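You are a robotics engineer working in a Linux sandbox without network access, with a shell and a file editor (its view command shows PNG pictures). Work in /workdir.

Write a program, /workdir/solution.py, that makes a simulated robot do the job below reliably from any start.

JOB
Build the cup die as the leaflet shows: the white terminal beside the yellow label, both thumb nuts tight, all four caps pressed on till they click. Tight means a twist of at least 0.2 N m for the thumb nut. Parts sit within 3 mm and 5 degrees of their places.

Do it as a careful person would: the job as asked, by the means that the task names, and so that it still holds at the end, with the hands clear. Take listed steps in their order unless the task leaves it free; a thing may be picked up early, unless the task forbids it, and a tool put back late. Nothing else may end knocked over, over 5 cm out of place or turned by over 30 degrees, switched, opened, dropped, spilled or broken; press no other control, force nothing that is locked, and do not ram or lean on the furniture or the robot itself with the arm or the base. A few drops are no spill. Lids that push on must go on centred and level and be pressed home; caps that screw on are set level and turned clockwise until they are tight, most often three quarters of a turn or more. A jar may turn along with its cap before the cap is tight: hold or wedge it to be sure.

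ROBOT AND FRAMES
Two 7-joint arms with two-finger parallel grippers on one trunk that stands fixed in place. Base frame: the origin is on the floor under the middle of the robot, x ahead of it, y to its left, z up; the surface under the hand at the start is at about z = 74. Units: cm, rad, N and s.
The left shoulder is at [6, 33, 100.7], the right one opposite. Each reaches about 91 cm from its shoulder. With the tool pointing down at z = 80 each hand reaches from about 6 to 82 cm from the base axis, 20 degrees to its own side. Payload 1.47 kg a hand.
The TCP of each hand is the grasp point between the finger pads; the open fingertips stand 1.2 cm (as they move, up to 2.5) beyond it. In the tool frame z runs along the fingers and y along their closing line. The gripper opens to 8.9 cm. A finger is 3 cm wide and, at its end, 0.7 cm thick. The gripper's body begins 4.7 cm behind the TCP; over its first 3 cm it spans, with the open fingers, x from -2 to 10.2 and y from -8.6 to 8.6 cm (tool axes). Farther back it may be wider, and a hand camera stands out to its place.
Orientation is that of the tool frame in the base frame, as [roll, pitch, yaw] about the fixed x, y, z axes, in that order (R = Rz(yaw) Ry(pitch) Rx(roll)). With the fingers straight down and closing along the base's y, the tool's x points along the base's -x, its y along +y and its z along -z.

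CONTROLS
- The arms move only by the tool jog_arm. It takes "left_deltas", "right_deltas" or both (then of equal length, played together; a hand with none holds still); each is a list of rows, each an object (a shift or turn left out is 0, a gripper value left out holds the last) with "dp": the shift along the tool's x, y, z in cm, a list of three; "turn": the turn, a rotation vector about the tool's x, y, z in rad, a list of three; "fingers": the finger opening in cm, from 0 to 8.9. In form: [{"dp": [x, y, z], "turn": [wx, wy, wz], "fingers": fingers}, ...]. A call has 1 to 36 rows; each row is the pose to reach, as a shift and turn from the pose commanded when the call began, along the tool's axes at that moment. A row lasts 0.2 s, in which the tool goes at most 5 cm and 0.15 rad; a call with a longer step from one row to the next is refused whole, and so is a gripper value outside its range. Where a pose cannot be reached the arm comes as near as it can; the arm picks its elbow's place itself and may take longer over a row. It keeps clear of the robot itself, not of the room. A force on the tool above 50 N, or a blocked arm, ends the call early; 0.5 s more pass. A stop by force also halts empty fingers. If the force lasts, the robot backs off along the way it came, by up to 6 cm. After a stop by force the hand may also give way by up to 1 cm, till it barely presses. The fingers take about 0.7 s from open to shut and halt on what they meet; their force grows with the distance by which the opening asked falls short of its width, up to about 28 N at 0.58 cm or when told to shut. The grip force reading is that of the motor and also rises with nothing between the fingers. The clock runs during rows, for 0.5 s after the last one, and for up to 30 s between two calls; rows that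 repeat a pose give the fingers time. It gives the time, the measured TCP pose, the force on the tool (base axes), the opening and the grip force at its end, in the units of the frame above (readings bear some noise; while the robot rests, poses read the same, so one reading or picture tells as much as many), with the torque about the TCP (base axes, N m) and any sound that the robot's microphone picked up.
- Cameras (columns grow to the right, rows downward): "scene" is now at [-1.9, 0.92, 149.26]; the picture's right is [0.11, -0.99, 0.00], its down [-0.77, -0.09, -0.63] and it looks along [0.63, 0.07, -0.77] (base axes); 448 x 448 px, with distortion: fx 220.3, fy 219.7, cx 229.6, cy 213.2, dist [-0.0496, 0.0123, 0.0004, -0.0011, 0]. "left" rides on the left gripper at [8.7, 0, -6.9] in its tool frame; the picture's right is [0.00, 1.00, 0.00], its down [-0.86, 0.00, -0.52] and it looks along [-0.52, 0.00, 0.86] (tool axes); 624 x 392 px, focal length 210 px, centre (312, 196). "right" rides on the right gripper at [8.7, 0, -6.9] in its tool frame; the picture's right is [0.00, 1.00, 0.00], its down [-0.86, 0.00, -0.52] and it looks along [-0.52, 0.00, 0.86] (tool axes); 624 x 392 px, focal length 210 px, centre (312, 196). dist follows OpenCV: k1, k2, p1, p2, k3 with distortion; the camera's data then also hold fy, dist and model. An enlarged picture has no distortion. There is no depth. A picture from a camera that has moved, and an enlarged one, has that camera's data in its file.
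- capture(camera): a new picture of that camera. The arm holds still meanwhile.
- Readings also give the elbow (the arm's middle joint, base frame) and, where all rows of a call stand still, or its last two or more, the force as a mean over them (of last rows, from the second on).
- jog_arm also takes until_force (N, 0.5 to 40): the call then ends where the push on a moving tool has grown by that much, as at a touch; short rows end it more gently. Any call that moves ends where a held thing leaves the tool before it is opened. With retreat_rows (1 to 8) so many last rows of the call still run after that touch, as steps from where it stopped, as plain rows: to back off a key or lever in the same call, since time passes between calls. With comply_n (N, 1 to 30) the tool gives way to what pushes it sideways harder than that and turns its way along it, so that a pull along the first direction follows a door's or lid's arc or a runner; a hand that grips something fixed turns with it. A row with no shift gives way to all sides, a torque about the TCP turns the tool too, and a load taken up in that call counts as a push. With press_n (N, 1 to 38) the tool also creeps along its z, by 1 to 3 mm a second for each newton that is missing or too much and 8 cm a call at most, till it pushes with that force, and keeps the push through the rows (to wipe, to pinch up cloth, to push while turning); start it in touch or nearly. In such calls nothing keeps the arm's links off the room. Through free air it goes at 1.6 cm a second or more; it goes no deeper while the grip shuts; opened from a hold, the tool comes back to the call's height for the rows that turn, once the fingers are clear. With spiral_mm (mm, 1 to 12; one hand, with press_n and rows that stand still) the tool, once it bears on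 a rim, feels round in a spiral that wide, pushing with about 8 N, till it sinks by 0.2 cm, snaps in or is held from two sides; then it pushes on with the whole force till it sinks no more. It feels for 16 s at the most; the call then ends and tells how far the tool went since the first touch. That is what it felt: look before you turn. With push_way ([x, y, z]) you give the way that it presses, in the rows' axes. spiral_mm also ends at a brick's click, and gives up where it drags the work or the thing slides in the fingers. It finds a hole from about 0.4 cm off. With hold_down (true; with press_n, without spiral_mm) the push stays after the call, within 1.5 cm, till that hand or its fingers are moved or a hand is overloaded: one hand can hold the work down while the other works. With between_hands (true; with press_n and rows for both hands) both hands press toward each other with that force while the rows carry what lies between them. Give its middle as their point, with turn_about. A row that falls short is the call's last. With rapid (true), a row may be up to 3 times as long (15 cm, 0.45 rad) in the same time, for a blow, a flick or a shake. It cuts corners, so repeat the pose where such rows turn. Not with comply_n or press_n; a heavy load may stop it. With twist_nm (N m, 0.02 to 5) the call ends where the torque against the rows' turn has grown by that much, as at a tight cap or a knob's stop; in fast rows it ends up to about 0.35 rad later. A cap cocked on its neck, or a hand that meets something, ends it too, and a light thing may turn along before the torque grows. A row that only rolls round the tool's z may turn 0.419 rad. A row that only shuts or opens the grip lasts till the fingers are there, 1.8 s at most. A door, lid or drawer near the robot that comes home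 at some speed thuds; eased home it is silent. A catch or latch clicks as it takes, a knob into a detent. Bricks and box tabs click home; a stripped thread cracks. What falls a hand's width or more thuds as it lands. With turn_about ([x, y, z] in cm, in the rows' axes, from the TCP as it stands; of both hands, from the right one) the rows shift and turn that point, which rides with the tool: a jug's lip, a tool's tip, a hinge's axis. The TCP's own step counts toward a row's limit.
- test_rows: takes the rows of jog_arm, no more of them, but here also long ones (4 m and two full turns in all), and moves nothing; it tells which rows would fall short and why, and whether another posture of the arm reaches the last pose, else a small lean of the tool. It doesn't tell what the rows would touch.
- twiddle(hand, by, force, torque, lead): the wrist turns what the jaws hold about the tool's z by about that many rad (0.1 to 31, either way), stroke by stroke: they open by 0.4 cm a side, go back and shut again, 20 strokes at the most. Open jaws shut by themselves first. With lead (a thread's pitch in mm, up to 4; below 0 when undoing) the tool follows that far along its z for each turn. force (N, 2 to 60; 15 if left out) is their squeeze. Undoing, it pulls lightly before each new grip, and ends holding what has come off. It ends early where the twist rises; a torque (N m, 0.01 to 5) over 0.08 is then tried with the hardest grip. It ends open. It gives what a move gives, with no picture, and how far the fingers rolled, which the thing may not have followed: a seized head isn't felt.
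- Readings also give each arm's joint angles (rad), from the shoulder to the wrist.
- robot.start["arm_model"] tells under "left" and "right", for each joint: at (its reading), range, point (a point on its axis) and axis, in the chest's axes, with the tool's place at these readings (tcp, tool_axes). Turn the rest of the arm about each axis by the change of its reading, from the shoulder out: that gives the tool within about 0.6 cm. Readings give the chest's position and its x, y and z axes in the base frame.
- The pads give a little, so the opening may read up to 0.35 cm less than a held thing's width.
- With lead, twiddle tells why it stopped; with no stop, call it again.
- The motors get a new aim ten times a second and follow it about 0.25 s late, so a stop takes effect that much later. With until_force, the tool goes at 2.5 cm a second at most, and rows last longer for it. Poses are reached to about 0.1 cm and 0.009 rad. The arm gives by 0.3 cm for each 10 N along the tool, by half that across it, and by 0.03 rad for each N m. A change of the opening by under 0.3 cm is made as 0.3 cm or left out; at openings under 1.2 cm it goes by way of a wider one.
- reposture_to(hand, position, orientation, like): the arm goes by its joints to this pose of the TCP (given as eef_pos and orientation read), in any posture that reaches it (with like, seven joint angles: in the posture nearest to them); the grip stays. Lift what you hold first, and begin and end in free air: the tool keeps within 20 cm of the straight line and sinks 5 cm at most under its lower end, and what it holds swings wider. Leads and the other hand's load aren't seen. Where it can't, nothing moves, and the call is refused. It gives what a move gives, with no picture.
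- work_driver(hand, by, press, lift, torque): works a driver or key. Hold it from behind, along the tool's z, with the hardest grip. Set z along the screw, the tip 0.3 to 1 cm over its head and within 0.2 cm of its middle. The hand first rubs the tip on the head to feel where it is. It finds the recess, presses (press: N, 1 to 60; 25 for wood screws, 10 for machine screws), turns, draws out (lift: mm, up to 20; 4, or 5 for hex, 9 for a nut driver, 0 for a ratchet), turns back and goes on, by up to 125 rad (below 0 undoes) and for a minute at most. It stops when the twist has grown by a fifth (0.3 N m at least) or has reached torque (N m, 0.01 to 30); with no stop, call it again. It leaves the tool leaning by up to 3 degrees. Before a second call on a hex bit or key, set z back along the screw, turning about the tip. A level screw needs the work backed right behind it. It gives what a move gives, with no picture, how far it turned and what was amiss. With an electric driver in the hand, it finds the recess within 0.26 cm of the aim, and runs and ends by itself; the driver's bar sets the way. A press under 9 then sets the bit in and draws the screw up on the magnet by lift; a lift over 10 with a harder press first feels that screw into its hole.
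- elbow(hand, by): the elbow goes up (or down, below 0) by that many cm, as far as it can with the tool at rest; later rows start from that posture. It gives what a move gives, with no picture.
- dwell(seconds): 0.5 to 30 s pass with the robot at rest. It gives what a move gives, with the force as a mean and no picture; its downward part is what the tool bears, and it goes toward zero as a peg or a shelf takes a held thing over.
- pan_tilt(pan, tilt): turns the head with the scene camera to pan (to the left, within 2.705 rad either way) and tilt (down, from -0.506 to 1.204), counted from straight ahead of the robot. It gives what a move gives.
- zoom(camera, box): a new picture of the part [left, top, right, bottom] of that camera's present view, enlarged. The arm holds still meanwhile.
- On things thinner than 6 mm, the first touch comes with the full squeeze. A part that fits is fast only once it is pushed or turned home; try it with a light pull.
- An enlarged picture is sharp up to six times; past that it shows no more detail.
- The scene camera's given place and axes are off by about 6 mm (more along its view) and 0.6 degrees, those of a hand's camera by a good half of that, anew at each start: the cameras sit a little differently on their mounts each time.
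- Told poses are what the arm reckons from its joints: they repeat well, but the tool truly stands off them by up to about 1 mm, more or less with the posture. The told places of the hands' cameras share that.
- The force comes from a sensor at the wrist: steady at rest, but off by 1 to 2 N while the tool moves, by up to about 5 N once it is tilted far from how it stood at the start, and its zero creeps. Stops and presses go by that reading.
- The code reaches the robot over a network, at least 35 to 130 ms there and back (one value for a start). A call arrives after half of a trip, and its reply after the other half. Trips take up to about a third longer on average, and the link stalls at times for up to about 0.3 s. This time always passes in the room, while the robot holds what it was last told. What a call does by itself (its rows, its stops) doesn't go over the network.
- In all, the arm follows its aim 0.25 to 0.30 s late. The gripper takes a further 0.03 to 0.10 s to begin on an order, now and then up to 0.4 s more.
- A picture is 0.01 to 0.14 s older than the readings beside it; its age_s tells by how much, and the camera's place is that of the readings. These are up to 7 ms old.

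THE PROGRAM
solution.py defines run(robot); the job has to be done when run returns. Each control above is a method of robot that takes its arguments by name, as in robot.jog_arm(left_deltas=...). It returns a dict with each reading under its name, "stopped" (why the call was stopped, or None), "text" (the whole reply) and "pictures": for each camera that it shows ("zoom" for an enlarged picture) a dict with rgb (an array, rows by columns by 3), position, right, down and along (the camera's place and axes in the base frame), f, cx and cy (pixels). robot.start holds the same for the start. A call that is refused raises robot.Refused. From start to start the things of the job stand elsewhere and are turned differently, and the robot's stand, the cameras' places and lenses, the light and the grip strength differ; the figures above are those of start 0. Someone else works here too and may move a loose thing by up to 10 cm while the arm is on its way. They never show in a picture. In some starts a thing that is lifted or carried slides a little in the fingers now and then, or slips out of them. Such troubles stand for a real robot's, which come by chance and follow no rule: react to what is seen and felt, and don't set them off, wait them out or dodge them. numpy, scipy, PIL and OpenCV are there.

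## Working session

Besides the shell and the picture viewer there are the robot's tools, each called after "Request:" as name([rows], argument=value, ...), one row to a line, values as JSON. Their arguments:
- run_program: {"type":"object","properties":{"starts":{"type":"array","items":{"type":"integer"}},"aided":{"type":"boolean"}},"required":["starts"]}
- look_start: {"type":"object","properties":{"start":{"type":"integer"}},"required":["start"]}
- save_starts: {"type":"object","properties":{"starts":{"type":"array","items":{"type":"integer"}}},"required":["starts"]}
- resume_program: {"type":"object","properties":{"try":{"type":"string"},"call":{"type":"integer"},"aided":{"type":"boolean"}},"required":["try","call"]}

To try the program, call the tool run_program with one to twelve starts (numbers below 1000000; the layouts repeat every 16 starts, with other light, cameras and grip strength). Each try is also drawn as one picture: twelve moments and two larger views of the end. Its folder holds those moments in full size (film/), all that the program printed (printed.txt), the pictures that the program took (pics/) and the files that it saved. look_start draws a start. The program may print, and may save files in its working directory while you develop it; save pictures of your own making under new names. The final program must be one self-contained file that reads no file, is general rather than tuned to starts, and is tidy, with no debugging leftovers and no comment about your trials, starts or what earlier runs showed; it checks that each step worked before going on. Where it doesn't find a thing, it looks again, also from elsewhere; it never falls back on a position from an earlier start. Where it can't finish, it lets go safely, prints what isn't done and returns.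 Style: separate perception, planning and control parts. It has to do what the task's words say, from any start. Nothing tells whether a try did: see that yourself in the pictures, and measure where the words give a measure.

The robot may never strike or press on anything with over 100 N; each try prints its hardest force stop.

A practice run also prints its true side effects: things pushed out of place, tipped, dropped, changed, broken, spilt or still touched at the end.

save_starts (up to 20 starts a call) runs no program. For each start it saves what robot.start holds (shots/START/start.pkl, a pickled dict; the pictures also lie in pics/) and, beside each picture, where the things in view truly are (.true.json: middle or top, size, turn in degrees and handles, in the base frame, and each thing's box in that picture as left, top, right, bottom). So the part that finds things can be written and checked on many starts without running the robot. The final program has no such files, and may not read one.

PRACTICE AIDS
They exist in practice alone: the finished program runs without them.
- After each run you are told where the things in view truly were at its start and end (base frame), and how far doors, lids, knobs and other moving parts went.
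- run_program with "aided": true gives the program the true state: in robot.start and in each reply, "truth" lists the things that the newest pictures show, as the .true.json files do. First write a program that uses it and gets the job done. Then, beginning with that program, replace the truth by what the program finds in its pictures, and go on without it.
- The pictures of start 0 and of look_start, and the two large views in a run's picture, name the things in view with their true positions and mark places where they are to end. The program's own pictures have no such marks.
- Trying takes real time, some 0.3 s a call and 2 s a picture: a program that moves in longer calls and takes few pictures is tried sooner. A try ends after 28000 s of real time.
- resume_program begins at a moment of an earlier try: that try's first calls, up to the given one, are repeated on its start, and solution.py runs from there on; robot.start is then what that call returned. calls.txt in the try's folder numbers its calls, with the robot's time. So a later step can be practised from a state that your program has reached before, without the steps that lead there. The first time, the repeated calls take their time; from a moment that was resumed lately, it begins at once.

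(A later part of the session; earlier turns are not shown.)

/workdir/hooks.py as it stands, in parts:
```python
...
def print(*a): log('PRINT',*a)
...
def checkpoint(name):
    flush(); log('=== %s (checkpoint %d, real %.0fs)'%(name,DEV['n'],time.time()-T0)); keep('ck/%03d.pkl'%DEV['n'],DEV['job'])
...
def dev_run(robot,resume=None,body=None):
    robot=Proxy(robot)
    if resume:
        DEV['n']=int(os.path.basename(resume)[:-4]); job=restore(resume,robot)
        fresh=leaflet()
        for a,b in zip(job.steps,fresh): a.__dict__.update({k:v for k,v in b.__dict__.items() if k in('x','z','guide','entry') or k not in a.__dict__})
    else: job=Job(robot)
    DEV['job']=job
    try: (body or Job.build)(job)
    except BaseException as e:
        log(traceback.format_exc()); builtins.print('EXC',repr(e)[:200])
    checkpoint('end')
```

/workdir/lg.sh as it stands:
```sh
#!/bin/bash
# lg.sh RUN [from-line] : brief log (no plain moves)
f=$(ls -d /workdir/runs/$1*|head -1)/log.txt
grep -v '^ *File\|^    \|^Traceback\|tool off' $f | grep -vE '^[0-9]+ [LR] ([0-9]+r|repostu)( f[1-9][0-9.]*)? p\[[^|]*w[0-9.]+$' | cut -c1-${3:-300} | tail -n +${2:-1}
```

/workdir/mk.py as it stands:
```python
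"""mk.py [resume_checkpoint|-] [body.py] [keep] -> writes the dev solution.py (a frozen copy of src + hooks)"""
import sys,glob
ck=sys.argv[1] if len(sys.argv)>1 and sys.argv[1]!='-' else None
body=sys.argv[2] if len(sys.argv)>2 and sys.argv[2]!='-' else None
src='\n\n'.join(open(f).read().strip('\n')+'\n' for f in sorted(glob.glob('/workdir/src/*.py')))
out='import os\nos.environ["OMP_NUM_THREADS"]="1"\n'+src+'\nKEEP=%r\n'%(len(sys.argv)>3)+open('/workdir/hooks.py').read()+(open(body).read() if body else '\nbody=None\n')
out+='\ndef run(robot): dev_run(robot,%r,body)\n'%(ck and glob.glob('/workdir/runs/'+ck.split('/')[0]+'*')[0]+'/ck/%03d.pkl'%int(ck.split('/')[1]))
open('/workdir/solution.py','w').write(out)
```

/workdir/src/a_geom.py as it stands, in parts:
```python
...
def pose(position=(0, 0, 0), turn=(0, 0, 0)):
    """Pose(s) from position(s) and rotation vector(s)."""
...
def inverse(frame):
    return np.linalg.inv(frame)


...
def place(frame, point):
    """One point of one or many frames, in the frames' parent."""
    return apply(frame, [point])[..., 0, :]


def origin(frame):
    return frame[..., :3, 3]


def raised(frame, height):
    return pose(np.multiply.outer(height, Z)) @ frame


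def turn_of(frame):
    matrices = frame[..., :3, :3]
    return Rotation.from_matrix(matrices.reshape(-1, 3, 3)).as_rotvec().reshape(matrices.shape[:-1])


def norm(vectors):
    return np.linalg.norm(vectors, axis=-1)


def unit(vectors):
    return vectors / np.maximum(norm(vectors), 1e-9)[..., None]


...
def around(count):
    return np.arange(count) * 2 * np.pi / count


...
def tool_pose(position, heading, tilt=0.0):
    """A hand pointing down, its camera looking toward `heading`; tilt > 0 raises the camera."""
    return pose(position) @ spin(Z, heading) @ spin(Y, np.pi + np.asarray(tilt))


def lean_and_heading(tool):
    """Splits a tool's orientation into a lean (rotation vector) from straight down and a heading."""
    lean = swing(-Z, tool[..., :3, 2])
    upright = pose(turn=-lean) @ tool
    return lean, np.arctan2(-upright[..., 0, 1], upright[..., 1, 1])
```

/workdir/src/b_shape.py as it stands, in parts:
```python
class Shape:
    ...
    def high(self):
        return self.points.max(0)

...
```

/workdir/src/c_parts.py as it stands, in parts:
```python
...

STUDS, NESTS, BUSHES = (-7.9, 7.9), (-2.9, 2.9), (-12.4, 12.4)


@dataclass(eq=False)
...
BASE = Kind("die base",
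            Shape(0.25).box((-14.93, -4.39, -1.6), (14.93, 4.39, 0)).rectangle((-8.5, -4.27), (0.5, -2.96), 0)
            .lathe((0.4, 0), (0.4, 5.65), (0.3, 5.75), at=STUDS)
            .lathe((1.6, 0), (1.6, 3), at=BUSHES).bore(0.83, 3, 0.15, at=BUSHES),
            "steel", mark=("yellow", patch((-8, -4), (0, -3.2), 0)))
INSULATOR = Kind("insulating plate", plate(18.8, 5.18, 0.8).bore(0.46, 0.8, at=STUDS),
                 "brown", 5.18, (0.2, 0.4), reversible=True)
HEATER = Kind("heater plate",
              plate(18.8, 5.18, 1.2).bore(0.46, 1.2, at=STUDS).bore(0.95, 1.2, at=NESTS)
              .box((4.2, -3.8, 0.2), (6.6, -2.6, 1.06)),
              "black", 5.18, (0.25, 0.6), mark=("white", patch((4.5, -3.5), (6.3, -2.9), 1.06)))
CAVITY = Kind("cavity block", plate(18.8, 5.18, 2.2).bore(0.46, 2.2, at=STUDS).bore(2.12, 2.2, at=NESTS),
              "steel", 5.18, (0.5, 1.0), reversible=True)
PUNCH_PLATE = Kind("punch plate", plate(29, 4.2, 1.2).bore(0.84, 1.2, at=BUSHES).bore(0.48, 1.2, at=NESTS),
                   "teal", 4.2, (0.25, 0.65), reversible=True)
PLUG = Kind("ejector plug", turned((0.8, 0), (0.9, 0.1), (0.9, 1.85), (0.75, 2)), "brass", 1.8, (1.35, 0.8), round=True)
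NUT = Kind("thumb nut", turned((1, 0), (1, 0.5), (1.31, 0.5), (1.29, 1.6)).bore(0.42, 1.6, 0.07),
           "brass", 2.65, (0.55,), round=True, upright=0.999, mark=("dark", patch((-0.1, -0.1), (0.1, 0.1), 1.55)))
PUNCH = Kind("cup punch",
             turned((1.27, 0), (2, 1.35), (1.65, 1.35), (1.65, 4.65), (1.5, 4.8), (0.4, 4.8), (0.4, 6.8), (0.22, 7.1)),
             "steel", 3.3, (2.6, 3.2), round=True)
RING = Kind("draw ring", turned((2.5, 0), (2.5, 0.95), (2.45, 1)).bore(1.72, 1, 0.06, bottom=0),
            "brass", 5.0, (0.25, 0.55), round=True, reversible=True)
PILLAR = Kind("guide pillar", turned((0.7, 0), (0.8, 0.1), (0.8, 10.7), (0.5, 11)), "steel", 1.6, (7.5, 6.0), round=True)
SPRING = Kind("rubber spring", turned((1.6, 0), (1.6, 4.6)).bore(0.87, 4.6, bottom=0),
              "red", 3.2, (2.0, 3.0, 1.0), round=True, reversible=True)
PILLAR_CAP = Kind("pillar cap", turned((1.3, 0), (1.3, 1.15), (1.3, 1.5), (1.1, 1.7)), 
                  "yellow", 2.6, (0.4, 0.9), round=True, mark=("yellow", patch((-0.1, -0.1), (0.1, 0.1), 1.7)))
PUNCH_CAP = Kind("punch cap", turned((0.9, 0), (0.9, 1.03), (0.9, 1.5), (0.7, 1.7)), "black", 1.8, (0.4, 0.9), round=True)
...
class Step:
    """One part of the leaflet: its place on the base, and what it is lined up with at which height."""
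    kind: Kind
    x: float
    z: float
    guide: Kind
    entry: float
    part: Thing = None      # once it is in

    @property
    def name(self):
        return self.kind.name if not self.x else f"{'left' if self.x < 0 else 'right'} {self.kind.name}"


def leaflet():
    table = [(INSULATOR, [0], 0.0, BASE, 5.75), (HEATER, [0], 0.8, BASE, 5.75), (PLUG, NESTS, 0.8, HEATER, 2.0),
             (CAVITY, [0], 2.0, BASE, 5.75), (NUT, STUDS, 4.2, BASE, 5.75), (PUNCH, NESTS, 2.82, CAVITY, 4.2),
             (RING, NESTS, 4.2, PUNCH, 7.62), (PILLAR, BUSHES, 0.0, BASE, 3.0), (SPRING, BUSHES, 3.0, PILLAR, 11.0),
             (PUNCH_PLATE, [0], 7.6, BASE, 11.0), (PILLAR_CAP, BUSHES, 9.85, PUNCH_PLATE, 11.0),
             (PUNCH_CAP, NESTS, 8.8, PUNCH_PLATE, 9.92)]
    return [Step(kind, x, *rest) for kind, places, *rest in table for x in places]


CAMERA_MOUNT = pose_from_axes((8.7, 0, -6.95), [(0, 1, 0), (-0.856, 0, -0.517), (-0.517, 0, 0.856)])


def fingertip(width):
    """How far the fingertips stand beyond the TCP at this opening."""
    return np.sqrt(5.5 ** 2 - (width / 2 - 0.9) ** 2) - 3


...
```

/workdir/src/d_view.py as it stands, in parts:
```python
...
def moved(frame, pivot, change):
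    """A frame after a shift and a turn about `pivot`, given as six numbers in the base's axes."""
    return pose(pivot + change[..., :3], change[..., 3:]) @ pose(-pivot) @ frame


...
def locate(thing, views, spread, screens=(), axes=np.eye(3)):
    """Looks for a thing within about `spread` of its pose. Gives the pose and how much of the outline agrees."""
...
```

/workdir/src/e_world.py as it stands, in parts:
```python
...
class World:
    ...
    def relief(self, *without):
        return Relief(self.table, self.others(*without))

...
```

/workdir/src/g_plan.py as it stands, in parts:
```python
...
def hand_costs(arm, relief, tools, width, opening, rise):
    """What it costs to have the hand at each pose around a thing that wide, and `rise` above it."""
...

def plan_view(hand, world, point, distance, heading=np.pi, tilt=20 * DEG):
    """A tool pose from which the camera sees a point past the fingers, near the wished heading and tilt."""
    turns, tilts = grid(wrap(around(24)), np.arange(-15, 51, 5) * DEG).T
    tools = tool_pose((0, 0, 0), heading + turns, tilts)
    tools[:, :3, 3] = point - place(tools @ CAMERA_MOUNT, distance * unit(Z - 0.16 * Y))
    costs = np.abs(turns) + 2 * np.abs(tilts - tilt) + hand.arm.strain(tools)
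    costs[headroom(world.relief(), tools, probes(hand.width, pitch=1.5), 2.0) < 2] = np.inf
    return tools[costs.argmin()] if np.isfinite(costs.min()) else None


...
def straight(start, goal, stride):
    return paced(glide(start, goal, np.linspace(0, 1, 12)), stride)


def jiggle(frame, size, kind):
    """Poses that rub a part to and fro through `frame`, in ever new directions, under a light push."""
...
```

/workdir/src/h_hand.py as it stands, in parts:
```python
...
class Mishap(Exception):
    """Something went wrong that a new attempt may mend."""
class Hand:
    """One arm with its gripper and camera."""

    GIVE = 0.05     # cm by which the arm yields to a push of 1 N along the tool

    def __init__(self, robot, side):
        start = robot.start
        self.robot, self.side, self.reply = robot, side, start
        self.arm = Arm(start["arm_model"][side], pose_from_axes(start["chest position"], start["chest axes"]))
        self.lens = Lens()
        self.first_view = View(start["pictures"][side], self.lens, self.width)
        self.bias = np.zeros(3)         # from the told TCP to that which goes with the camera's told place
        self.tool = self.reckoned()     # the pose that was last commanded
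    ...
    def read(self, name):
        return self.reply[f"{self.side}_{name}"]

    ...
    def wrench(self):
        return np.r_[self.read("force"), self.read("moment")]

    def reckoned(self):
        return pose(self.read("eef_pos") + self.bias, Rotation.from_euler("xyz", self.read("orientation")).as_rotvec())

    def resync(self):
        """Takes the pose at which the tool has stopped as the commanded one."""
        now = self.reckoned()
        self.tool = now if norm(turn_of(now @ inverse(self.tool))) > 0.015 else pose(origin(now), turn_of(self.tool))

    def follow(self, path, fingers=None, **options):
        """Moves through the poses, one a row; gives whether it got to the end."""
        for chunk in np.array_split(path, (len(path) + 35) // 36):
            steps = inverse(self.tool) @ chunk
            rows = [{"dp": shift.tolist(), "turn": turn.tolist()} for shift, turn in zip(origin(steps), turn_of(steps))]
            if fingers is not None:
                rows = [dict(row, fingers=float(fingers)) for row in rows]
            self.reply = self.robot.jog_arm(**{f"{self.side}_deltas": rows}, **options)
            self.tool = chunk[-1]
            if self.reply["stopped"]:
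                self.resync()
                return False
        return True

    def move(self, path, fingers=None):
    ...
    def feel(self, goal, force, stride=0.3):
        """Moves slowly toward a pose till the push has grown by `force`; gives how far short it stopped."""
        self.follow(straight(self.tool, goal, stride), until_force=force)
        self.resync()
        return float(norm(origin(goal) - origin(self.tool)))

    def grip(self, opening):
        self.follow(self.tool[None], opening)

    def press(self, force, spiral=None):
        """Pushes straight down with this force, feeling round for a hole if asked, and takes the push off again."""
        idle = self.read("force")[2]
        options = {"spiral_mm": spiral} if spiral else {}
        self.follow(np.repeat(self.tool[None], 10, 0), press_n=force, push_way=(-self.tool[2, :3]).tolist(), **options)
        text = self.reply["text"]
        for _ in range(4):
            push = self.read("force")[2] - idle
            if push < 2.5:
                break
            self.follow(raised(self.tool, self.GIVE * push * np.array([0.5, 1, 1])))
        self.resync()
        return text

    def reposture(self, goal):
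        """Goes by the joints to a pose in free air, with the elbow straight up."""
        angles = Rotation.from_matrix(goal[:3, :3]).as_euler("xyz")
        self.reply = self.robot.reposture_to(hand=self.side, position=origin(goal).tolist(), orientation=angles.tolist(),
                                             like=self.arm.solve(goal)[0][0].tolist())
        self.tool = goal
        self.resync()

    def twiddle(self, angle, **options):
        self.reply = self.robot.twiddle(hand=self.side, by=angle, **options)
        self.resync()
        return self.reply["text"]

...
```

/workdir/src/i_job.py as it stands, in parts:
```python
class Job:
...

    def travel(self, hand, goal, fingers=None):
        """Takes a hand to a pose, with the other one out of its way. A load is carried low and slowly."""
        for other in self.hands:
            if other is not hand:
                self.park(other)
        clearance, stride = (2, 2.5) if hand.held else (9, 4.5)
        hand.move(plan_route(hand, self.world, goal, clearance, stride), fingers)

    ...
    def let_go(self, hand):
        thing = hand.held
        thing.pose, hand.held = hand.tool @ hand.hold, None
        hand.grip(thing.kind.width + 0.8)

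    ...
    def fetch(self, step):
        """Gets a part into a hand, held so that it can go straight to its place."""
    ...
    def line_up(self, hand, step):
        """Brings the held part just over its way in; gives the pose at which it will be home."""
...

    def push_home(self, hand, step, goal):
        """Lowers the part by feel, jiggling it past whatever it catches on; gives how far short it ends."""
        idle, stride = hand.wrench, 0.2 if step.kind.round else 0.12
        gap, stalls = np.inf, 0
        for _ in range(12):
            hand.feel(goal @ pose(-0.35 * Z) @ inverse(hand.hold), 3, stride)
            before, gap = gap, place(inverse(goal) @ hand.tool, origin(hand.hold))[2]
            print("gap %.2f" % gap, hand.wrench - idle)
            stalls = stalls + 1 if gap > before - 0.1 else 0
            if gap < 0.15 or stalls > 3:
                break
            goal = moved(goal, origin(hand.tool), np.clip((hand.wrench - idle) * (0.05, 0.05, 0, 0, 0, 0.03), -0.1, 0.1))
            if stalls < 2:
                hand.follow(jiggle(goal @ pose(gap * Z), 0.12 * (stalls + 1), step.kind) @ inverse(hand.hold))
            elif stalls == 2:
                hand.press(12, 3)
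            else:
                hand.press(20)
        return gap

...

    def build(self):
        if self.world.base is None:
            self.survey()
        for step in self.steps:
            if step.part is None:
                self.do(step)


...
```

```bash
cd /workdir
python - <<'E'
s=open('src/h_hand.py').read()
old=s[s.index("    def press(self, force"):s.index("    def reposture(self")]
new='''    def push(self, force, travel):
        """Pushes straight down, keeping side forces off, till the push or the way is that great or something
        clicks; then takes the push off. Gives whether it clicked."""
        idle, start, clicked = self.wrench[:3], origin(self.reckoned())[2], False
        slant = self.SLANT * unit((self.arm.shoulder - origin(self.tool)) * (1, 1, 0))
        for _ in range(14):
            load, left = self.wrench[:3] - idle, origin(self.reckoned())[2] - start + travel
            if clicked or load[2] > force or left < 0.05:
                break
            down = np.clip(min((force + 1 - load[2]) * self.GIVE, left), 0.15, 0.45)
            shift = down * (slant * (load[2] > 2) - Z) + 0.03 * load * (1, 1, 0)
            arrived = self.follow(straight(self.tool, pose(shift) @ self.tool, 0.2))
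            clicked = "click" in self.reply["text"]
            if not arrived:
                return clicked
        self.follow(straight(self.tool, pose(origin(self.reckoned()), turn_of(self.tool)), 0.5))
        return clicked

    def spiral(self, force, millimetres):
        """Feels round for a hole under the held thing, then pushes it in."""
        self.follow(np.repeat(self.tool[None], 10, 0), press_n=force, spiral_mm=millimetres,
                    push_way=(-self.tool[2, :3]).tolist())
        self.resync()

'''
s=s.replace(old,new)
s=s.replace('''    GIVE = 0.05     # cm by which the arm yields to a push of 1 N along the tool
''','''    GIVE = 0.05     # cm by which the arm yields to an upward push of 1 N
    SLANT = 0.35    # and the share of that by which it yields outward
''')
s=s.replace('''        self.resync()
        return self.reply["text"]

    def picture(''','''        self.resync()
        return self.reply["stopped"], self.reply["fingers rolled"]

    def picture(''')
open('src/h_hand.py','w').write(s)

s=open('src/c_parts.py').read()
s=s.replace('''    part: Thing = None      # once it is in
''','''    fit: str = "sliding"    # or "tight", "screwed" or "snapped"
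    part: Thing = None      # once it is in
''')
old=s[s.index("    table = [(INSULATOR"):s.index("    return [Step(kind, x")]
new='''    table = [(INSULATOR, [0], 0.0, BASE, 5.75),
             (HEATER, [0], 0.8, BASE, 5.75),
             (PLUG, NESTS, 0.8, HEATER, 2.0, "tight"),
             (CAVITY, [0], 2.0, BASE, 5.75),
             (NUT, STUDS, 4.2, BASE, 5.75, "screwed"),
             (PUNCH, NESTS, 2.82, CAVITY, 4.2),
             (RING, NESTS, 4.2, PUNCH, 7.62),
             (PILLAR, BUSHES, 0.0, BASE, 3.0),
             (SPRING, BUSHES, 3.0, PILLAR, 11.0),
             (PUNCH_PLATE, [0], 7.6, BASE, 11.0),
             (PILLAR_CAP, BUSHES, 9.85, PUNCH_PLATE, 11.0, "snapped"),
             (PUNCH_CAP, NESTS, 8.8, PUNCH_PLATE, 9.92, "snapped")]
'''
s=s.replace(old,new)
s=s.replace('''STUDS, NESTS, BUSHES = (-7.9, 7.9), (-2.9, 2.9), (-12.4, 12.4)
''','''STUDS, NESTS, BUSHES = (-7.9, 7.9), (-2.9, 2.9), (-12.4, 12.4)
THREAD, PITCH = 0.75, 0.125     # how far a nut is screwed on, and how far in one turn
''')
open('src/c_parts.py','w').write(s)

s=open('src/g_plan.py').read()
s=s.replace('''def plan_view(''','''def plan_tamp(hands, world, point):
    """A hand, and a pose at which its shut fingertips stand on a point."""
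    tools = tool_pose(point + fingertip(0) * Z, around(24))
    costs = [hand_costs(hand.arm, world.relief(), raised(tools, 0.3), 0, 0, 3) + 2 * hand.parked
             + 0.1 * norm(turn_of(tools @ inverse(hand.tool))) for hand in hands]
    which, best = np.unravel_index(np.argmin(costs), np.shape(costs))
    return hands[which], tools[best]


def plan_view(''')
open('src/g_plan.py','w').write(s)

s=open('src/i_job.py').read()
old=s[s.index("    def push_home(self"):s.index("    def build(self):")]
new='''    def lower(self, hand, step, goal):
        """Lowers the part by feel, jiggling it past whatever it catches on; gives how far short it ends."""
        kind, idle, gap, stalls = step.kind, hand.wrench, np.inf, 0
        engaged = step.entry - step.z - 0.35
        for _ in range(10):
            hand.feel(goal @ pose(-0.35 * Z) @ inverse(hand.hold), 3, 0.2 if kind.round else 0.12)
            before, gap = gap, place(inverse(goal) @ hand.tool, origin(hand.hold))[2]
            print("gap %.2f" % gap, hand.wrench - idle)
            stalls = stalls + 1 if gap > before - 0.1 else 0
            if gap < 0.15 or stalls > 2:
                break
            if gap < engaged and step.fit in ("tight", "snapped"):
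                hand.push(12, gap)
                break
            goal = moved(goal, origin(hand.tool), np.clip((hand.wrench - idle) * (0.05, 0.05, 0, 0, 0, 0.03), -0.1, 0.1))
            if stalls and gap < engaged and kind.round:
                hand.push(8 + 6 * stalls, gap)
            elif stalls < 2:
                hand.follow(jiggle(goal @ pose(gap * Z), 0.12 * (stalls + 1), kind) @ inverse(hand.hold))
            else:
                hand.spiral(10, 4)
        return gap

    def insert(self, hand, step):
        goal = self.line_up(hand, step)
        if step.fit == "snapped":
            hand.goal = goal
            checkpoint("lined up")
            raise SystemExit
        gap = self.lower(hand, step, raised(goal, THREAD * (step.fit == "screwed")))
        if gap > (step.entry - step.z - 0.35 if step.fit in ("tight", "snapped") else 0.25):
            raise Mishap(f"the {step.kind.name} doesn't go in")
        step.part = hand.held
        self.let_go(hand)
        step.part.pose, step.part.loose = self.seat(step), False

    def tighten(self, hand, step):
        """Screws a nut down till it has withstood the full twist twice running."""
        heading = lean_and_heading(hand.tool)[1]
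        hand.shift(tool_pose((*origin(self.seat(step))[:2], origin(hand.tool)[2]), heading))
        firm = 0
        for _ in range(8):
            stopped, _ = hand.twiddle(1.5 if firm else 15.7, lead=10 * PITCH, torque=0.3)
            firm = firm + 1 if stopped and "torque asked" in stopped else 0
            if firm == 2:
                return
        raise Mishap(f"the {step.name} doesn't get tight")

    def tamp(self, step, force):
        """Presses on a part's top with the shut fingertips; gives the hand and whether it clicked."""
        hand, tool = plan_tamp(self.hands, self.world, place(self.seat(step), step.kind.shape.high[2] * Z))
        play = step.entry - step.z
        self.travel(hand, raised(tool, play + 0.5), low=True)
        hand.grip(0)
        gap = hand.feel(raised(tool, -0.5), 3, 0.2) - 0.5
        clicked = hand.push(force, gap + 0.5)
        print("tamp", gap, origin(hand.tool)[2] - origin(tool)[2], clicked)
        return hand, clicked

    def verify(self, hand, step):
        part, seat = step.part, self.seat(step)
        top = origin(self.world.base.pose)[2] + max(step.entry, step.z + part.kind.shape.high[2])
        hand.shift(raised(hand.tool, top + 2 - place(hand.tool, fingertip(hand.width) * Z)[2]))
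        view, screens = hand.picture(part.centre, 6 + 5 * part.kind.shape.radius), self.world.screens(part)
        frame, share = locate(part, [view], (0.15, 0.15, 0.15, 0.01, 0.01, 0.01), screens)
        print("verify", share, origin(inverse(seat) @ frame))

    def do(self, step):
        hand = self.fetch(step)
        self.insert(hand, step)
        if step.fit == "screwed":
            self.tighten(hand, step)
        if step.fit == "tight":
            hand, _ = self.tamp(step, 30)
        self.verify(hand, step)

'''
s=s.replace(old,new)
s=s.replace('''    def travel(self, hand, goal, fingers=None):''','''    def travel(self, hand, goal, fingers=None, low=False):''')
s=s.replace("(2, 2.5) if hand.held else (9, 4.5)","(2, 2.5) if hand.held or (low and not hand.parked) else (9, 4.5)")
open('src/i_job.py','w').write(s)
s=open('hooks.py').read()
s=s.replace("if k in('x','z','guide','entry')","if k in('x','z','guide','entry','fit')")
open('hooks.py','w').write(s)
E
cat > b1.py <<'E'
def body(job):
    hand=job.hands[0]; step=job.steps[5]; step.part=hand.held; hand.held=None; step.part.pose=job.seat(step); step.part.loose=False
    job.verify(hand,step)
    job.build()
E
python mk.py 016/196 b1.py keep
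```

```text
(no output)
```

Request:
resume_program(try="016_start0", call=196, aided=true)

```text
start 0: the program ran to its end; ended at 1178 s after 176 calls; force stops 0; side effects: die top is still touched; picture: runs/017_start0/film.png
truly, at the start (base frame, cm): insulating plate middle [40.0, 31.1, 75.1], turned -17.0 degrees; heater plate middle [59.4, 36.0, 75.8], turned -90.0 degrees; cavity block middle [68.7, 46.0, 76.3], turned 79.0 degrees; punch plate middle [74.5, 8.0, 75.8], turned -90.0 degrees; ejector plug middle [43.1, -7.2, 75.0], turned 165.0 degrees; cup punch middle [64.8, 22.4, 78.7], turned 134.0 degrees; draw ring middle [65.5, 3.5, 75.7], turned -90.0 degrees; guide pillar middle [73.5, -14.5, 80.7], turned -90.0 degrees; rubber spring middle [66.0, -13.5, 77.5], turned -90.0 degrees; ejector plug middle [49.5, -17.0, 76.2], turned -90.0 degrees; cup punch middle [65.5, 11.5, 78.7], turned -90.0 degrees; draw ring middle [65.5, -4.7, 75.7], turned -90.0 degrees; guide pillar middle [73.5, -21.5, 80.7], turned -90.0 degrees; rubber spring middle [75.9, -26.3, 77.5], turned -176.0 degrees; thumb nut middle [49.5, -22.5, 76.0], turned 90.0 degrees; punch cap middle [60.0, -9.6, 76.0], turned 60.0 degrees
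truly, at the end (base frame, cm): insulating plate middle [53.6, 8.1, 77.2], turned -90.0 degrees; heater plate middle [52.9, 8.1, 78.2], turned -90.0 degrees; cavity block middle [53.5, 8.1, 79.9], turned 90.0 degrees; punch plate middle [48.3, 8.1, 90.5], turned -91.0 degrees; ejector plug middle [53.5, 11.0, 78.7], turned 167.0 degrees; cup punch middle [53.6, 5.2, 83.1], turned 74.0 degrees; draw ring middle [53.6, 10.8, 81.6], turned -89.0 degrees; guide pillar middle [53.5, 20.4, 82.3], turned -60.0 degrees; rubber spring middle [53.5, 20.4, 82.1], turned -45.0 degrees; ejector plug middle [53.5, 5.2, 78.6], turned -74.0 degrees; cup punch middle [53.6, 10.8, 83.2], turned -150.0 degrees; draw ring middle [53.6, 5.2, 81.5], turned -134.0 degrees; rubber spring middle [53.5, -4.4, 82.1], turned 169.0 degrees; thumb nut middle [53.5, 15.9, 81.8], turned 97.0 degrees; punch cap middle [60.0, -9.6, 76.0], turned 60.0 degrees; pillar cap middle [57.5, -22.0, 76.0], turned 90.0 degrees
EXC Mishap("the die base isn't where it should be")
```

```bash
cd /workdir && ./lg.sh 017 1 200 | grep -v "until_=5\|f0.0 \|plan_put"
```

```text
   locate[verify] thumb nut share 0.96 d[-0.04 0. -0.04] turn[0.2 0.1 0. ] err[-0.03 0.09 -0.04]
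PRINT verify 0.9626336358351821 [-0.01 -0.04 -0.04]
=== right thumb nut (checkpoint 198, real 237s)
   plan_pick right cost 1.3 direct True p[49.55 -28.5 78.23] head 180 tilt -0 hold [0. 0. 3.03] 0.4s
   refine thumb nut merit 0.93 at [49.56 -28.47 76. ] lean 0.1
   refine thumb nut merit 0.94 at [49.56 -28.52 76. ] lean 0.1
   held 0.96 d[-0.09 0. 0.08] turn[-0. -0.4 -0. ]
   held 0.95 d[-0.06 0. 0.04] turn[0. -0.6 0. ]
   locate[sight_seat] die base share 0.69 d[-0.1 -0.09 -0. ] turn[0. 0. -0.1]
   held 0.95 d[-0.03 0. 0.02] turn[0. -0.3 0. ]
213 R 9r until_=3 p[53.55 0.18 84.78] F[-0.3 0.3 -1. ] w2.69 STOP 9: touch
PRINT gap -0.03 [0.3 -0.1 0.3 -0.01 0. 0. ]
216 R twiddle by=15.7 lead=1.25 torque=0.3 p[53.49 0.15 84.47] F[-0.7 0.1 -0.7] w4.06 | fingers rolled: 15.708 / strokes: 7
217 R twiddle by=15.7 lead=1.25 torque=0.3 p[53.48 0.26 84.3 ] F[-0.4 -0.1 -1. ] w4.06 | fingers rolled: 15.708 / strokes: 6
218 R twiddle by=15.7 lead=1.25 torque=0.3 p[53.41 0.19 84.12] F[-0.2 -0.2 -1. ] w4.06 STOP the twist at the wrist rose to the torque asked for | fingers rolled: 10.507 / strokes: 8
219 R twiddle by=1.5 lead=1.25 torque=0.3 p[53.48 0.15 84.08] F[-0.4 -0.1 -0.9] w4.03 | fingers rolled: 1.501 / strokes: 2
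220 R twiddle by=15.7 lead=1.25 torque=0.3 p[53.52 0.16 84.03] F[-0.4 -0.2 -0.8] w3.97 STOP the twist at the wrist rose to the torque asked for | fingers rolled: 3.176 / strokes: 4
221 R twiddle by=1.5 lead=1.25 torque=0.3 p[53.51 0.07 84.03] F[-0.1 0.2 -0.9] w3.97 | fingers rolled: 1.501 / strokes: 2
222 R twiddle by=15.7 lead=1.25 torque=0.3 p[53.49 0.1 84.03] F[-0.3 0. -1.2] w3.97 STOP the twist at the wrist rose to the torque asked for | fingers rolled: 0.017 / strokes: 2
223 R twiddle by=1.5 lead=1.25 torque=0.3 p[53.47 0.16 84.01] F[-0.2 -0.2 -0.8] w3.97 STOP the twist at the wrist rose to the torque asked for | fingers rolled: 0.017 / strokes: 2
   locate[verify] thumb nut share 0.96 d[0.04 0.01 -0.07] turn[0. 0.1 0. ]
PRINT verify 0.9563266651939156 [-0.01 0.03 -0.07]
=== left cup punch (checkpoint 225, real 786s)
   plan_pick left cost 0.4 direct True p[65.53 11.59 80.25] head 165 tilt -0 hold [0. -0. 5.05] 1.3s
   refine cup punch merit 0.91 at [65.5 11.56 78.75] lean 0.1 err[-0. 0.06 0.05]
   refine cup punch merit 0.87 at [65.51 11.57 78.75] lean 0.1 err[0.01 0.07 0.05]
   held 0.90 d[0.01 0. -0.02] turn[-0.1 -0.2 0. ] err[-0.01 -0.05 0.06]
   held 0.91 d[-0.04 -0. 0.05] turn[-0. 0.3 -0. ] err[-0.01 0. -0. ]
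   locate[sight_seat] cavity block share 0.93 d[0.07 0.13 -0. ] turn[-0. -0. -0.] err[0.05 0.03 0. ]
   held 0.87 d[-0.04 -0. 0.05] turn[-0. 0.2 -0. ] err[0.03 0.06 -0.02]
240 L 12r until_=3 p[53.57 10.98 84.73] F[0.1 0.3 -3.3] w3.26 STOP 11: touch
PRINT gap 0.11 [0.1 -0.3 0.4 0.03 0. 0. ]
   locate[verify] cup punch share 0.87 d[0.13 -0.17 -0.05] turn[0.5 0.1 0. ] err[0.07 0.06 -0.08]
PRINT verify 0.8669355367148344 [0.14 0.12 -0.05]
=== right cup punch (checkpoint 243, real 820s)
   plan_pick left cost 0.1 direct True p[64.89 22.4 80.25] head 165 tilt 0 hold [-0. 0. 5.05] 1.1s
   refine cup punch merit 0.94 at [64.79 22.46 78.75] lean 0.1 err[-0.01 0.06 0.05]
   refine cup punch merit 0.93 at [64.8 22.45 78.75] lean 0.1 err[-0. 0.05 0.05]
   held 0.93 d[0.02 -0. -0.02] turn[0. -0.2 -0. ] err[-0. 0.04 0.05]
   held 0.89 d[-0.02 -0. 0.03] turn[0.1 0.3 0. ] err[0.02 0.1 -0.04]
   locate[sight_seat] cavity block share 0.93 d[-0. 0. -0.] turn[-0. -0. 0.4] err[0.05 0.04 0. ]
   held 0.86 d[-0.03 -0. 0.03] turn[0.1 0.2 0. ] err[-0.01 0.04 -0.05]
256 L 12r until_=3 p[53.58 5.22 84.57] F[0. 0.5 -3.2] w3.23 STOP 12: touch
PRINT gap -0.06 [0.1 0.2 0.5 -0.03 0.02 0. ]
258 L 7r p[53.56 5.26 91.08] F[0.1 0.5 -0.4] w4.13 j3=0.8
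   locate[verify] cup punch share 0.89 d[0.02 0.04 -0.07] turn[0.1 -0. -0. ] err[0.01 0.07 0. ]
PRINT verify 0.8874340025742401 [-0.05 0.02 -0.07]
=== left draw ring (checkpoint 259, real 852s)
   plan_pick left cost 1.1 direct True p[65.56 3.5 77.71] head 135 tilt -0 hold [0. 0. 2.51] 0.5s
   refine draw ring merit 0.99 at [65.51 3.57 75.7 ] lean 0.1 err[0.01 0.07 -0. ]
   refine draw ring merit 0.98 at [65.49 3.57 75.7 ] lean 0.2 err[-0.01 0.07 -0. ]
   held 0.96 d[-0.04 0. 0.04] turn[0.1 -0.2 -0. ] err[0.01 0.06 -0.01]
   held 0.95 d[-0.03 0. 0.04] turn[0.1 -0.5 -0. ] err[-0.07 0.01 -0.03]
   locate[sight_seat] cup punch share 0.85 d[0.12 -0.24 -0. ] turn[0.6 0.1 -0. ] err[0.03 -0. -0.03]
   held 0.97 d[-0.01 0. 0.02] turn[0.1 -0.3 -0. ] err[-0.04 0.07 0.02]
272 L 22r until_=3 p[53.6 10.82 83.56] F[0.1 0.2 -0.1] w4.83 STOP 21: touch
PRINT gap 0.09 [-0.1 -0.3 1.2 0.04 -0.02 -0.01]
   locate[verify] draw ring share 0.94 d[-0.04 0.06 -0.01] turn[0.5 0.1 -0. ] err[-0.02 0.1 -0.11]
PRINT verify 0.944086799296253 [-0.07 -0.04 -0.01]
=== right draw ring (checkpoint 275, real 890s)
   plan_pick left cost 1.1 direct True p[65.58 -4.71 77.71] head 165 tilt -0 hold [0. 0. 2.51] 0.4s
   refine draw ring merit 0.98 at [65.53 -4.64 75.7 ] lean 0.1 err[0.03 0.06 -0. ]
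   refine draw ring merit 0.97 at [65.55 -4.67 75.7 ] lean 0.2 err[0.05 0.03 -0. ]
   held 0.95 d[-0.14 0.02 0.13] turn[-0. -0.7 0. ] err[0.06 0.05 0.06]
284 L 17r p[53.69 5.01 88.98] F[-0.1 0.8 -1.4] w4.83 j3=0.8
   held 0.94 d[-0.01 -0. 0.01] turn[-0.1 -0. -0. ] err[-0.01 -0.01 0.12]
   locate[sight_seat] cup punch share 0.84 d[-0.1 0.19 -0. ] turn[0.2 0. -0. ] err[-0.01 0.03 0.07]
   held 0.97 d[0.01 -0. -0.01] turn[-0. 0.1 -0. ] err[0.12 -0. 0.11]
288 L 22r until_=3 p[53.68 5.11 83.47] F[0. 1. -0.3] w4.83 STOP 22: touch
PRINT gap 0.10 [0. 0.7 1. -0.07 -0.01 0. ]
   locate[verify] draw ring share 0.97 d[0.04 0.05 -0.08] turn[-0. -0. -0.] err[0.03 0.09 -0.08]
PRINT verify 0.9659254945414296 [-0.05 0.04 -0.08]
=== left guide pillar (checkpoint 291, real 933s)
   plan_pick right cost 0.9 direct True p[73.21 -14.6 85.16] head -165 tilt 8 hold [-1.11 0. 9.92] 1.1s
292 L 10r p[53.47 5.21 100.01] F[0.1 0.4 -0.5] w5.79 j3=0.8
   refine guide pillar merit 0.65 at [73.43 -14.53 80.61] lean 0.7 err[-0.07 -0.03 -0.09]
   refine guide pillar merit 0.69 at [73.39 -14.53 80.57] lean 0.9 err[-0.11 -0.03 -0.13]
   held 0.83 d[-0.19 -0.01 0.1 ] turn[0. -0.5 0. ] err[-0.14 -0.01 -0.14]
   held 0.87 d[0.16 0. -0.04] turn[-0. 1. 0.] err[-0.13 -0.17 -0.11]
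   locate[sight_seat] die base share 0.71 d[0.06 -0.15 0. ] turn[0. 0. -0.6]
   held 0.82 d[0.03 0.01 -0.04] turn[0. -0.2 0. ] err[0.02 -0.1 -0.11]
306 R 20r until_=3 p[53.29 20.27 86.72] F[-1. 0.2 -0.7] w1.60 STOP 20: touch
PRINT gap -0.08 [-0.1 0.2 2. 0.02 0.05 0.02]
   locate[verify] guide pillar share 0.92 d[-0.14 -0.1 -0.23] turn[-0.1 0.1 0. ] err[-0.05 -0.11 -0.22]
PRINT verify 0.9158127724004612 [0.12 -0.14 -0.23]
=== right guide pillar (checkpoint 309, real 993s)
   plan_pick right cost 0.0 direct True p[73.49 -21.51 85.18] head -165 tilt 0 hold [-0. 0. 10.] 1.1s
   refine guide pillar merit 0.58 at [73.44 -21.51 80.54] lean 0.4 err[-0.06 -0.01 -0.16]
   refine guide pillar merit 0.59 at [73.33 -21.55 80.51] lean 0.7 err[-0.17 -0.05 -0.19]
   held 0.77 d[-0.17 0.01 0.05] turn[-0.2 -1. 0. ] err[-0.18 -0.09 -0.19]
   held 0.88 d[0.19 0.01 -0.08] turn[-0.1 0.9 -0. ] err[-0.13 -0.15 -0.13]
   locate[sight_seat] die base share 0.74 d[-0.07 -0.07 -0. ] turn[0. -0. -0.2]
   held 0.87 d[-0.01 -0. -0. ] turn[-0. -0.2 0. ] err[0.02 -0.07 -0.07]
322 R 20r until_=3 p[53.51 -4.42 86.65] F[-0.5 0.1 -0.8] w1.60 STOP 20: touch
PRINT gap -0.10 [0. -0.3 1.6 0.03 0.03 0. ]
   locate[verify] guide pillar share 0.93 d[-0.17 -0. -0.23] turn[-0.2 0.3 0. ] err[-0.12 -0.08 -0.23]
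PRINT verify 0.9331425645744916 [0.02 -0.2 -0.23]
=== left rubber spring (checkpoint 325, real 1045s)
   plan_pick right cost 1.6 direct True p[65.8 -13.56 79.64] head -165 tilt 8 hold [-0.4 0. 4.43] 1.6s
   refine rubber spring merit 0.96 at [66. -13.53 77.5 ] lean 0.1 err[-0. -0.03 0. ]
   refine rubber spring merit 0.97 at [65.95 -13.53 77.26] lean 0.4 err[-0.05 -0.03 -0.24]
   held 0.96 d[-0.05 -0. 0.05] turn[-0. 0.6 -0. ] err[-0.07 0. -0.2 ]
   held 0.97 d[-0.01 -0. 0.01] turn[0. -0.3 0. ] err[-0.01 -0.11 -0.17]
   locate[sight_seat] guide pillar share 0.85 d[-0.09 -0.02 -0. ] turn[-0.6 0.6 0. ] err[-0.03 -0.1 0. ]
   held 0.95 d[-0.01 -0. 0.01] turn[0. -0.2 0. ] err[-0.04 -0.14 -0.22]
338 R 23r until_=3 p[53.46 20.2 88.3 ] F[-1. 0.1 -1.4] w3.07
339 R 22r until_=3 p[53.33 20.2 84.12] F[-1. 0.1 -0.2] w3.07
PRINT gap -0.19 [-0.1 0. 1.3 -0.01 0.02 -0.01]
   locate[verify] rubber spring share 0.96 d[0.05 0.09 -0.28] turn[-0.2 0. 0. ] err[-0.03 -0.07 -0.28]
PRINT verify 0.9560018288732004 [-0.09 0.05 -0.28]
=== right rubber spring (checkpoint 342, real 1096s)
   plan_pick right cost 1.1 direct True p[75.94 -26.36 79.66] head 135 tilt 0 hold [0. 0. 4.46] 1.0s
   refine rubber spring merit 0.80 at [75.91 -26.27 77.5 ] lean 0.0 err[0.01 0.03 0. ]
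   refine rubber spring merit 0.70 at [75.85 -26.21 77.26] lean 0.6 err[-0.05 0.09 -0.24]
   held 0.96 d[-0.11 -0. 0.15] turn[0.1 1.1 0. ] err[-0.02 0.01 -0.15]
   held 0.94 d[-0.05 0.01 0.03] turn[-0. 0. 0.] err[-0.03 0.11 -0.16]
   locate[sight_seat] guide pillar share 0.82 d[0.09 0.21 -0. ] turn[0.7 0.7 0. ] err[-0.01 0.05 -0. ]
   held 0.94 d[-0.04 0. 0.03] turn[-0.1 0. 0. ] err[0.04 0.1 -0.08]
355 R 23r until_=3 p[53.48 -4.38 88.24] F[-0.7 0.4 -1.1] w3.14
356 R 22r until_=3 p[53.44 -4.36 84.19] F[-1.1 0.1 -0.5] w3.14 STOP 22: touch
PRINT gap -0.12 [-0.4 0.1 0.9 -0.04 -0.05 -0.01]
   locate[verify] rubber spring share 0.94 d[0.02 -0.05 -0.27] turn[-0.4 -0.2 -0. ] err[-0.05 0.07 -0.27]
PRINT verify 0.9448683542205152 [0.06 0.03 -0.27]
=== punch plate (checkpoint 359, real 1139s)
   plan_pick left cost 2.2 direct True p[74.55 8.07 78.03] head -90 tilt 0 hold [0. -0.25 2.81] 0.7s
   refine punch plate merit 0.95 at [74.57 8.05 75.8 ] lean 0.1 err[0.07 0.05 0. ]
   refine punch plate merit 0.97 at [74.59 8.06 75.8 ] lean 0.0 err[0.09 0.06 0. ]
   held 0.98 d[-0. 0. -0.] turn[0. 0.2 -0. ] err[0.05 0.04 -0.03]
   held 0.95 d[-0.02 -0. 0.02] turn[0. 0.1 0. ] err[0.1 -0.03 -0.07]
   locate[sight_seat] die base share 0.17 d[-0.12 -0.03 -0. ] turn[0. 0. -0.8]
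<run_path>.Mishap: the die base isn't where it should be

=== end (checkpoint 372, real 1164s)
```

```bash
cd /workdir; ls; wc -l src/*.py
```

```text
Kleft.pkl
b1.py
coll.py
dev.py
dev0.py
dims.py
dims2.py
dims3.py
hooks.py
kin0.py
kin1.py
lay.py
lg.sh
mk.py
mont.py
off.py
ortho.py
pics
runs
shots
solution.py
src
start0
t0.py
t1.py
v
  114 src/a_geom.py
  153 src/b_shape.py
  135 src/c_parts.py
  294 src/d_view.py
  145 src/e_world.py
   56 src/f_kin.py
  224 src/g_plan.py
  152 src/h_hand.py
  300 src/i_job.py
 1573 total
```

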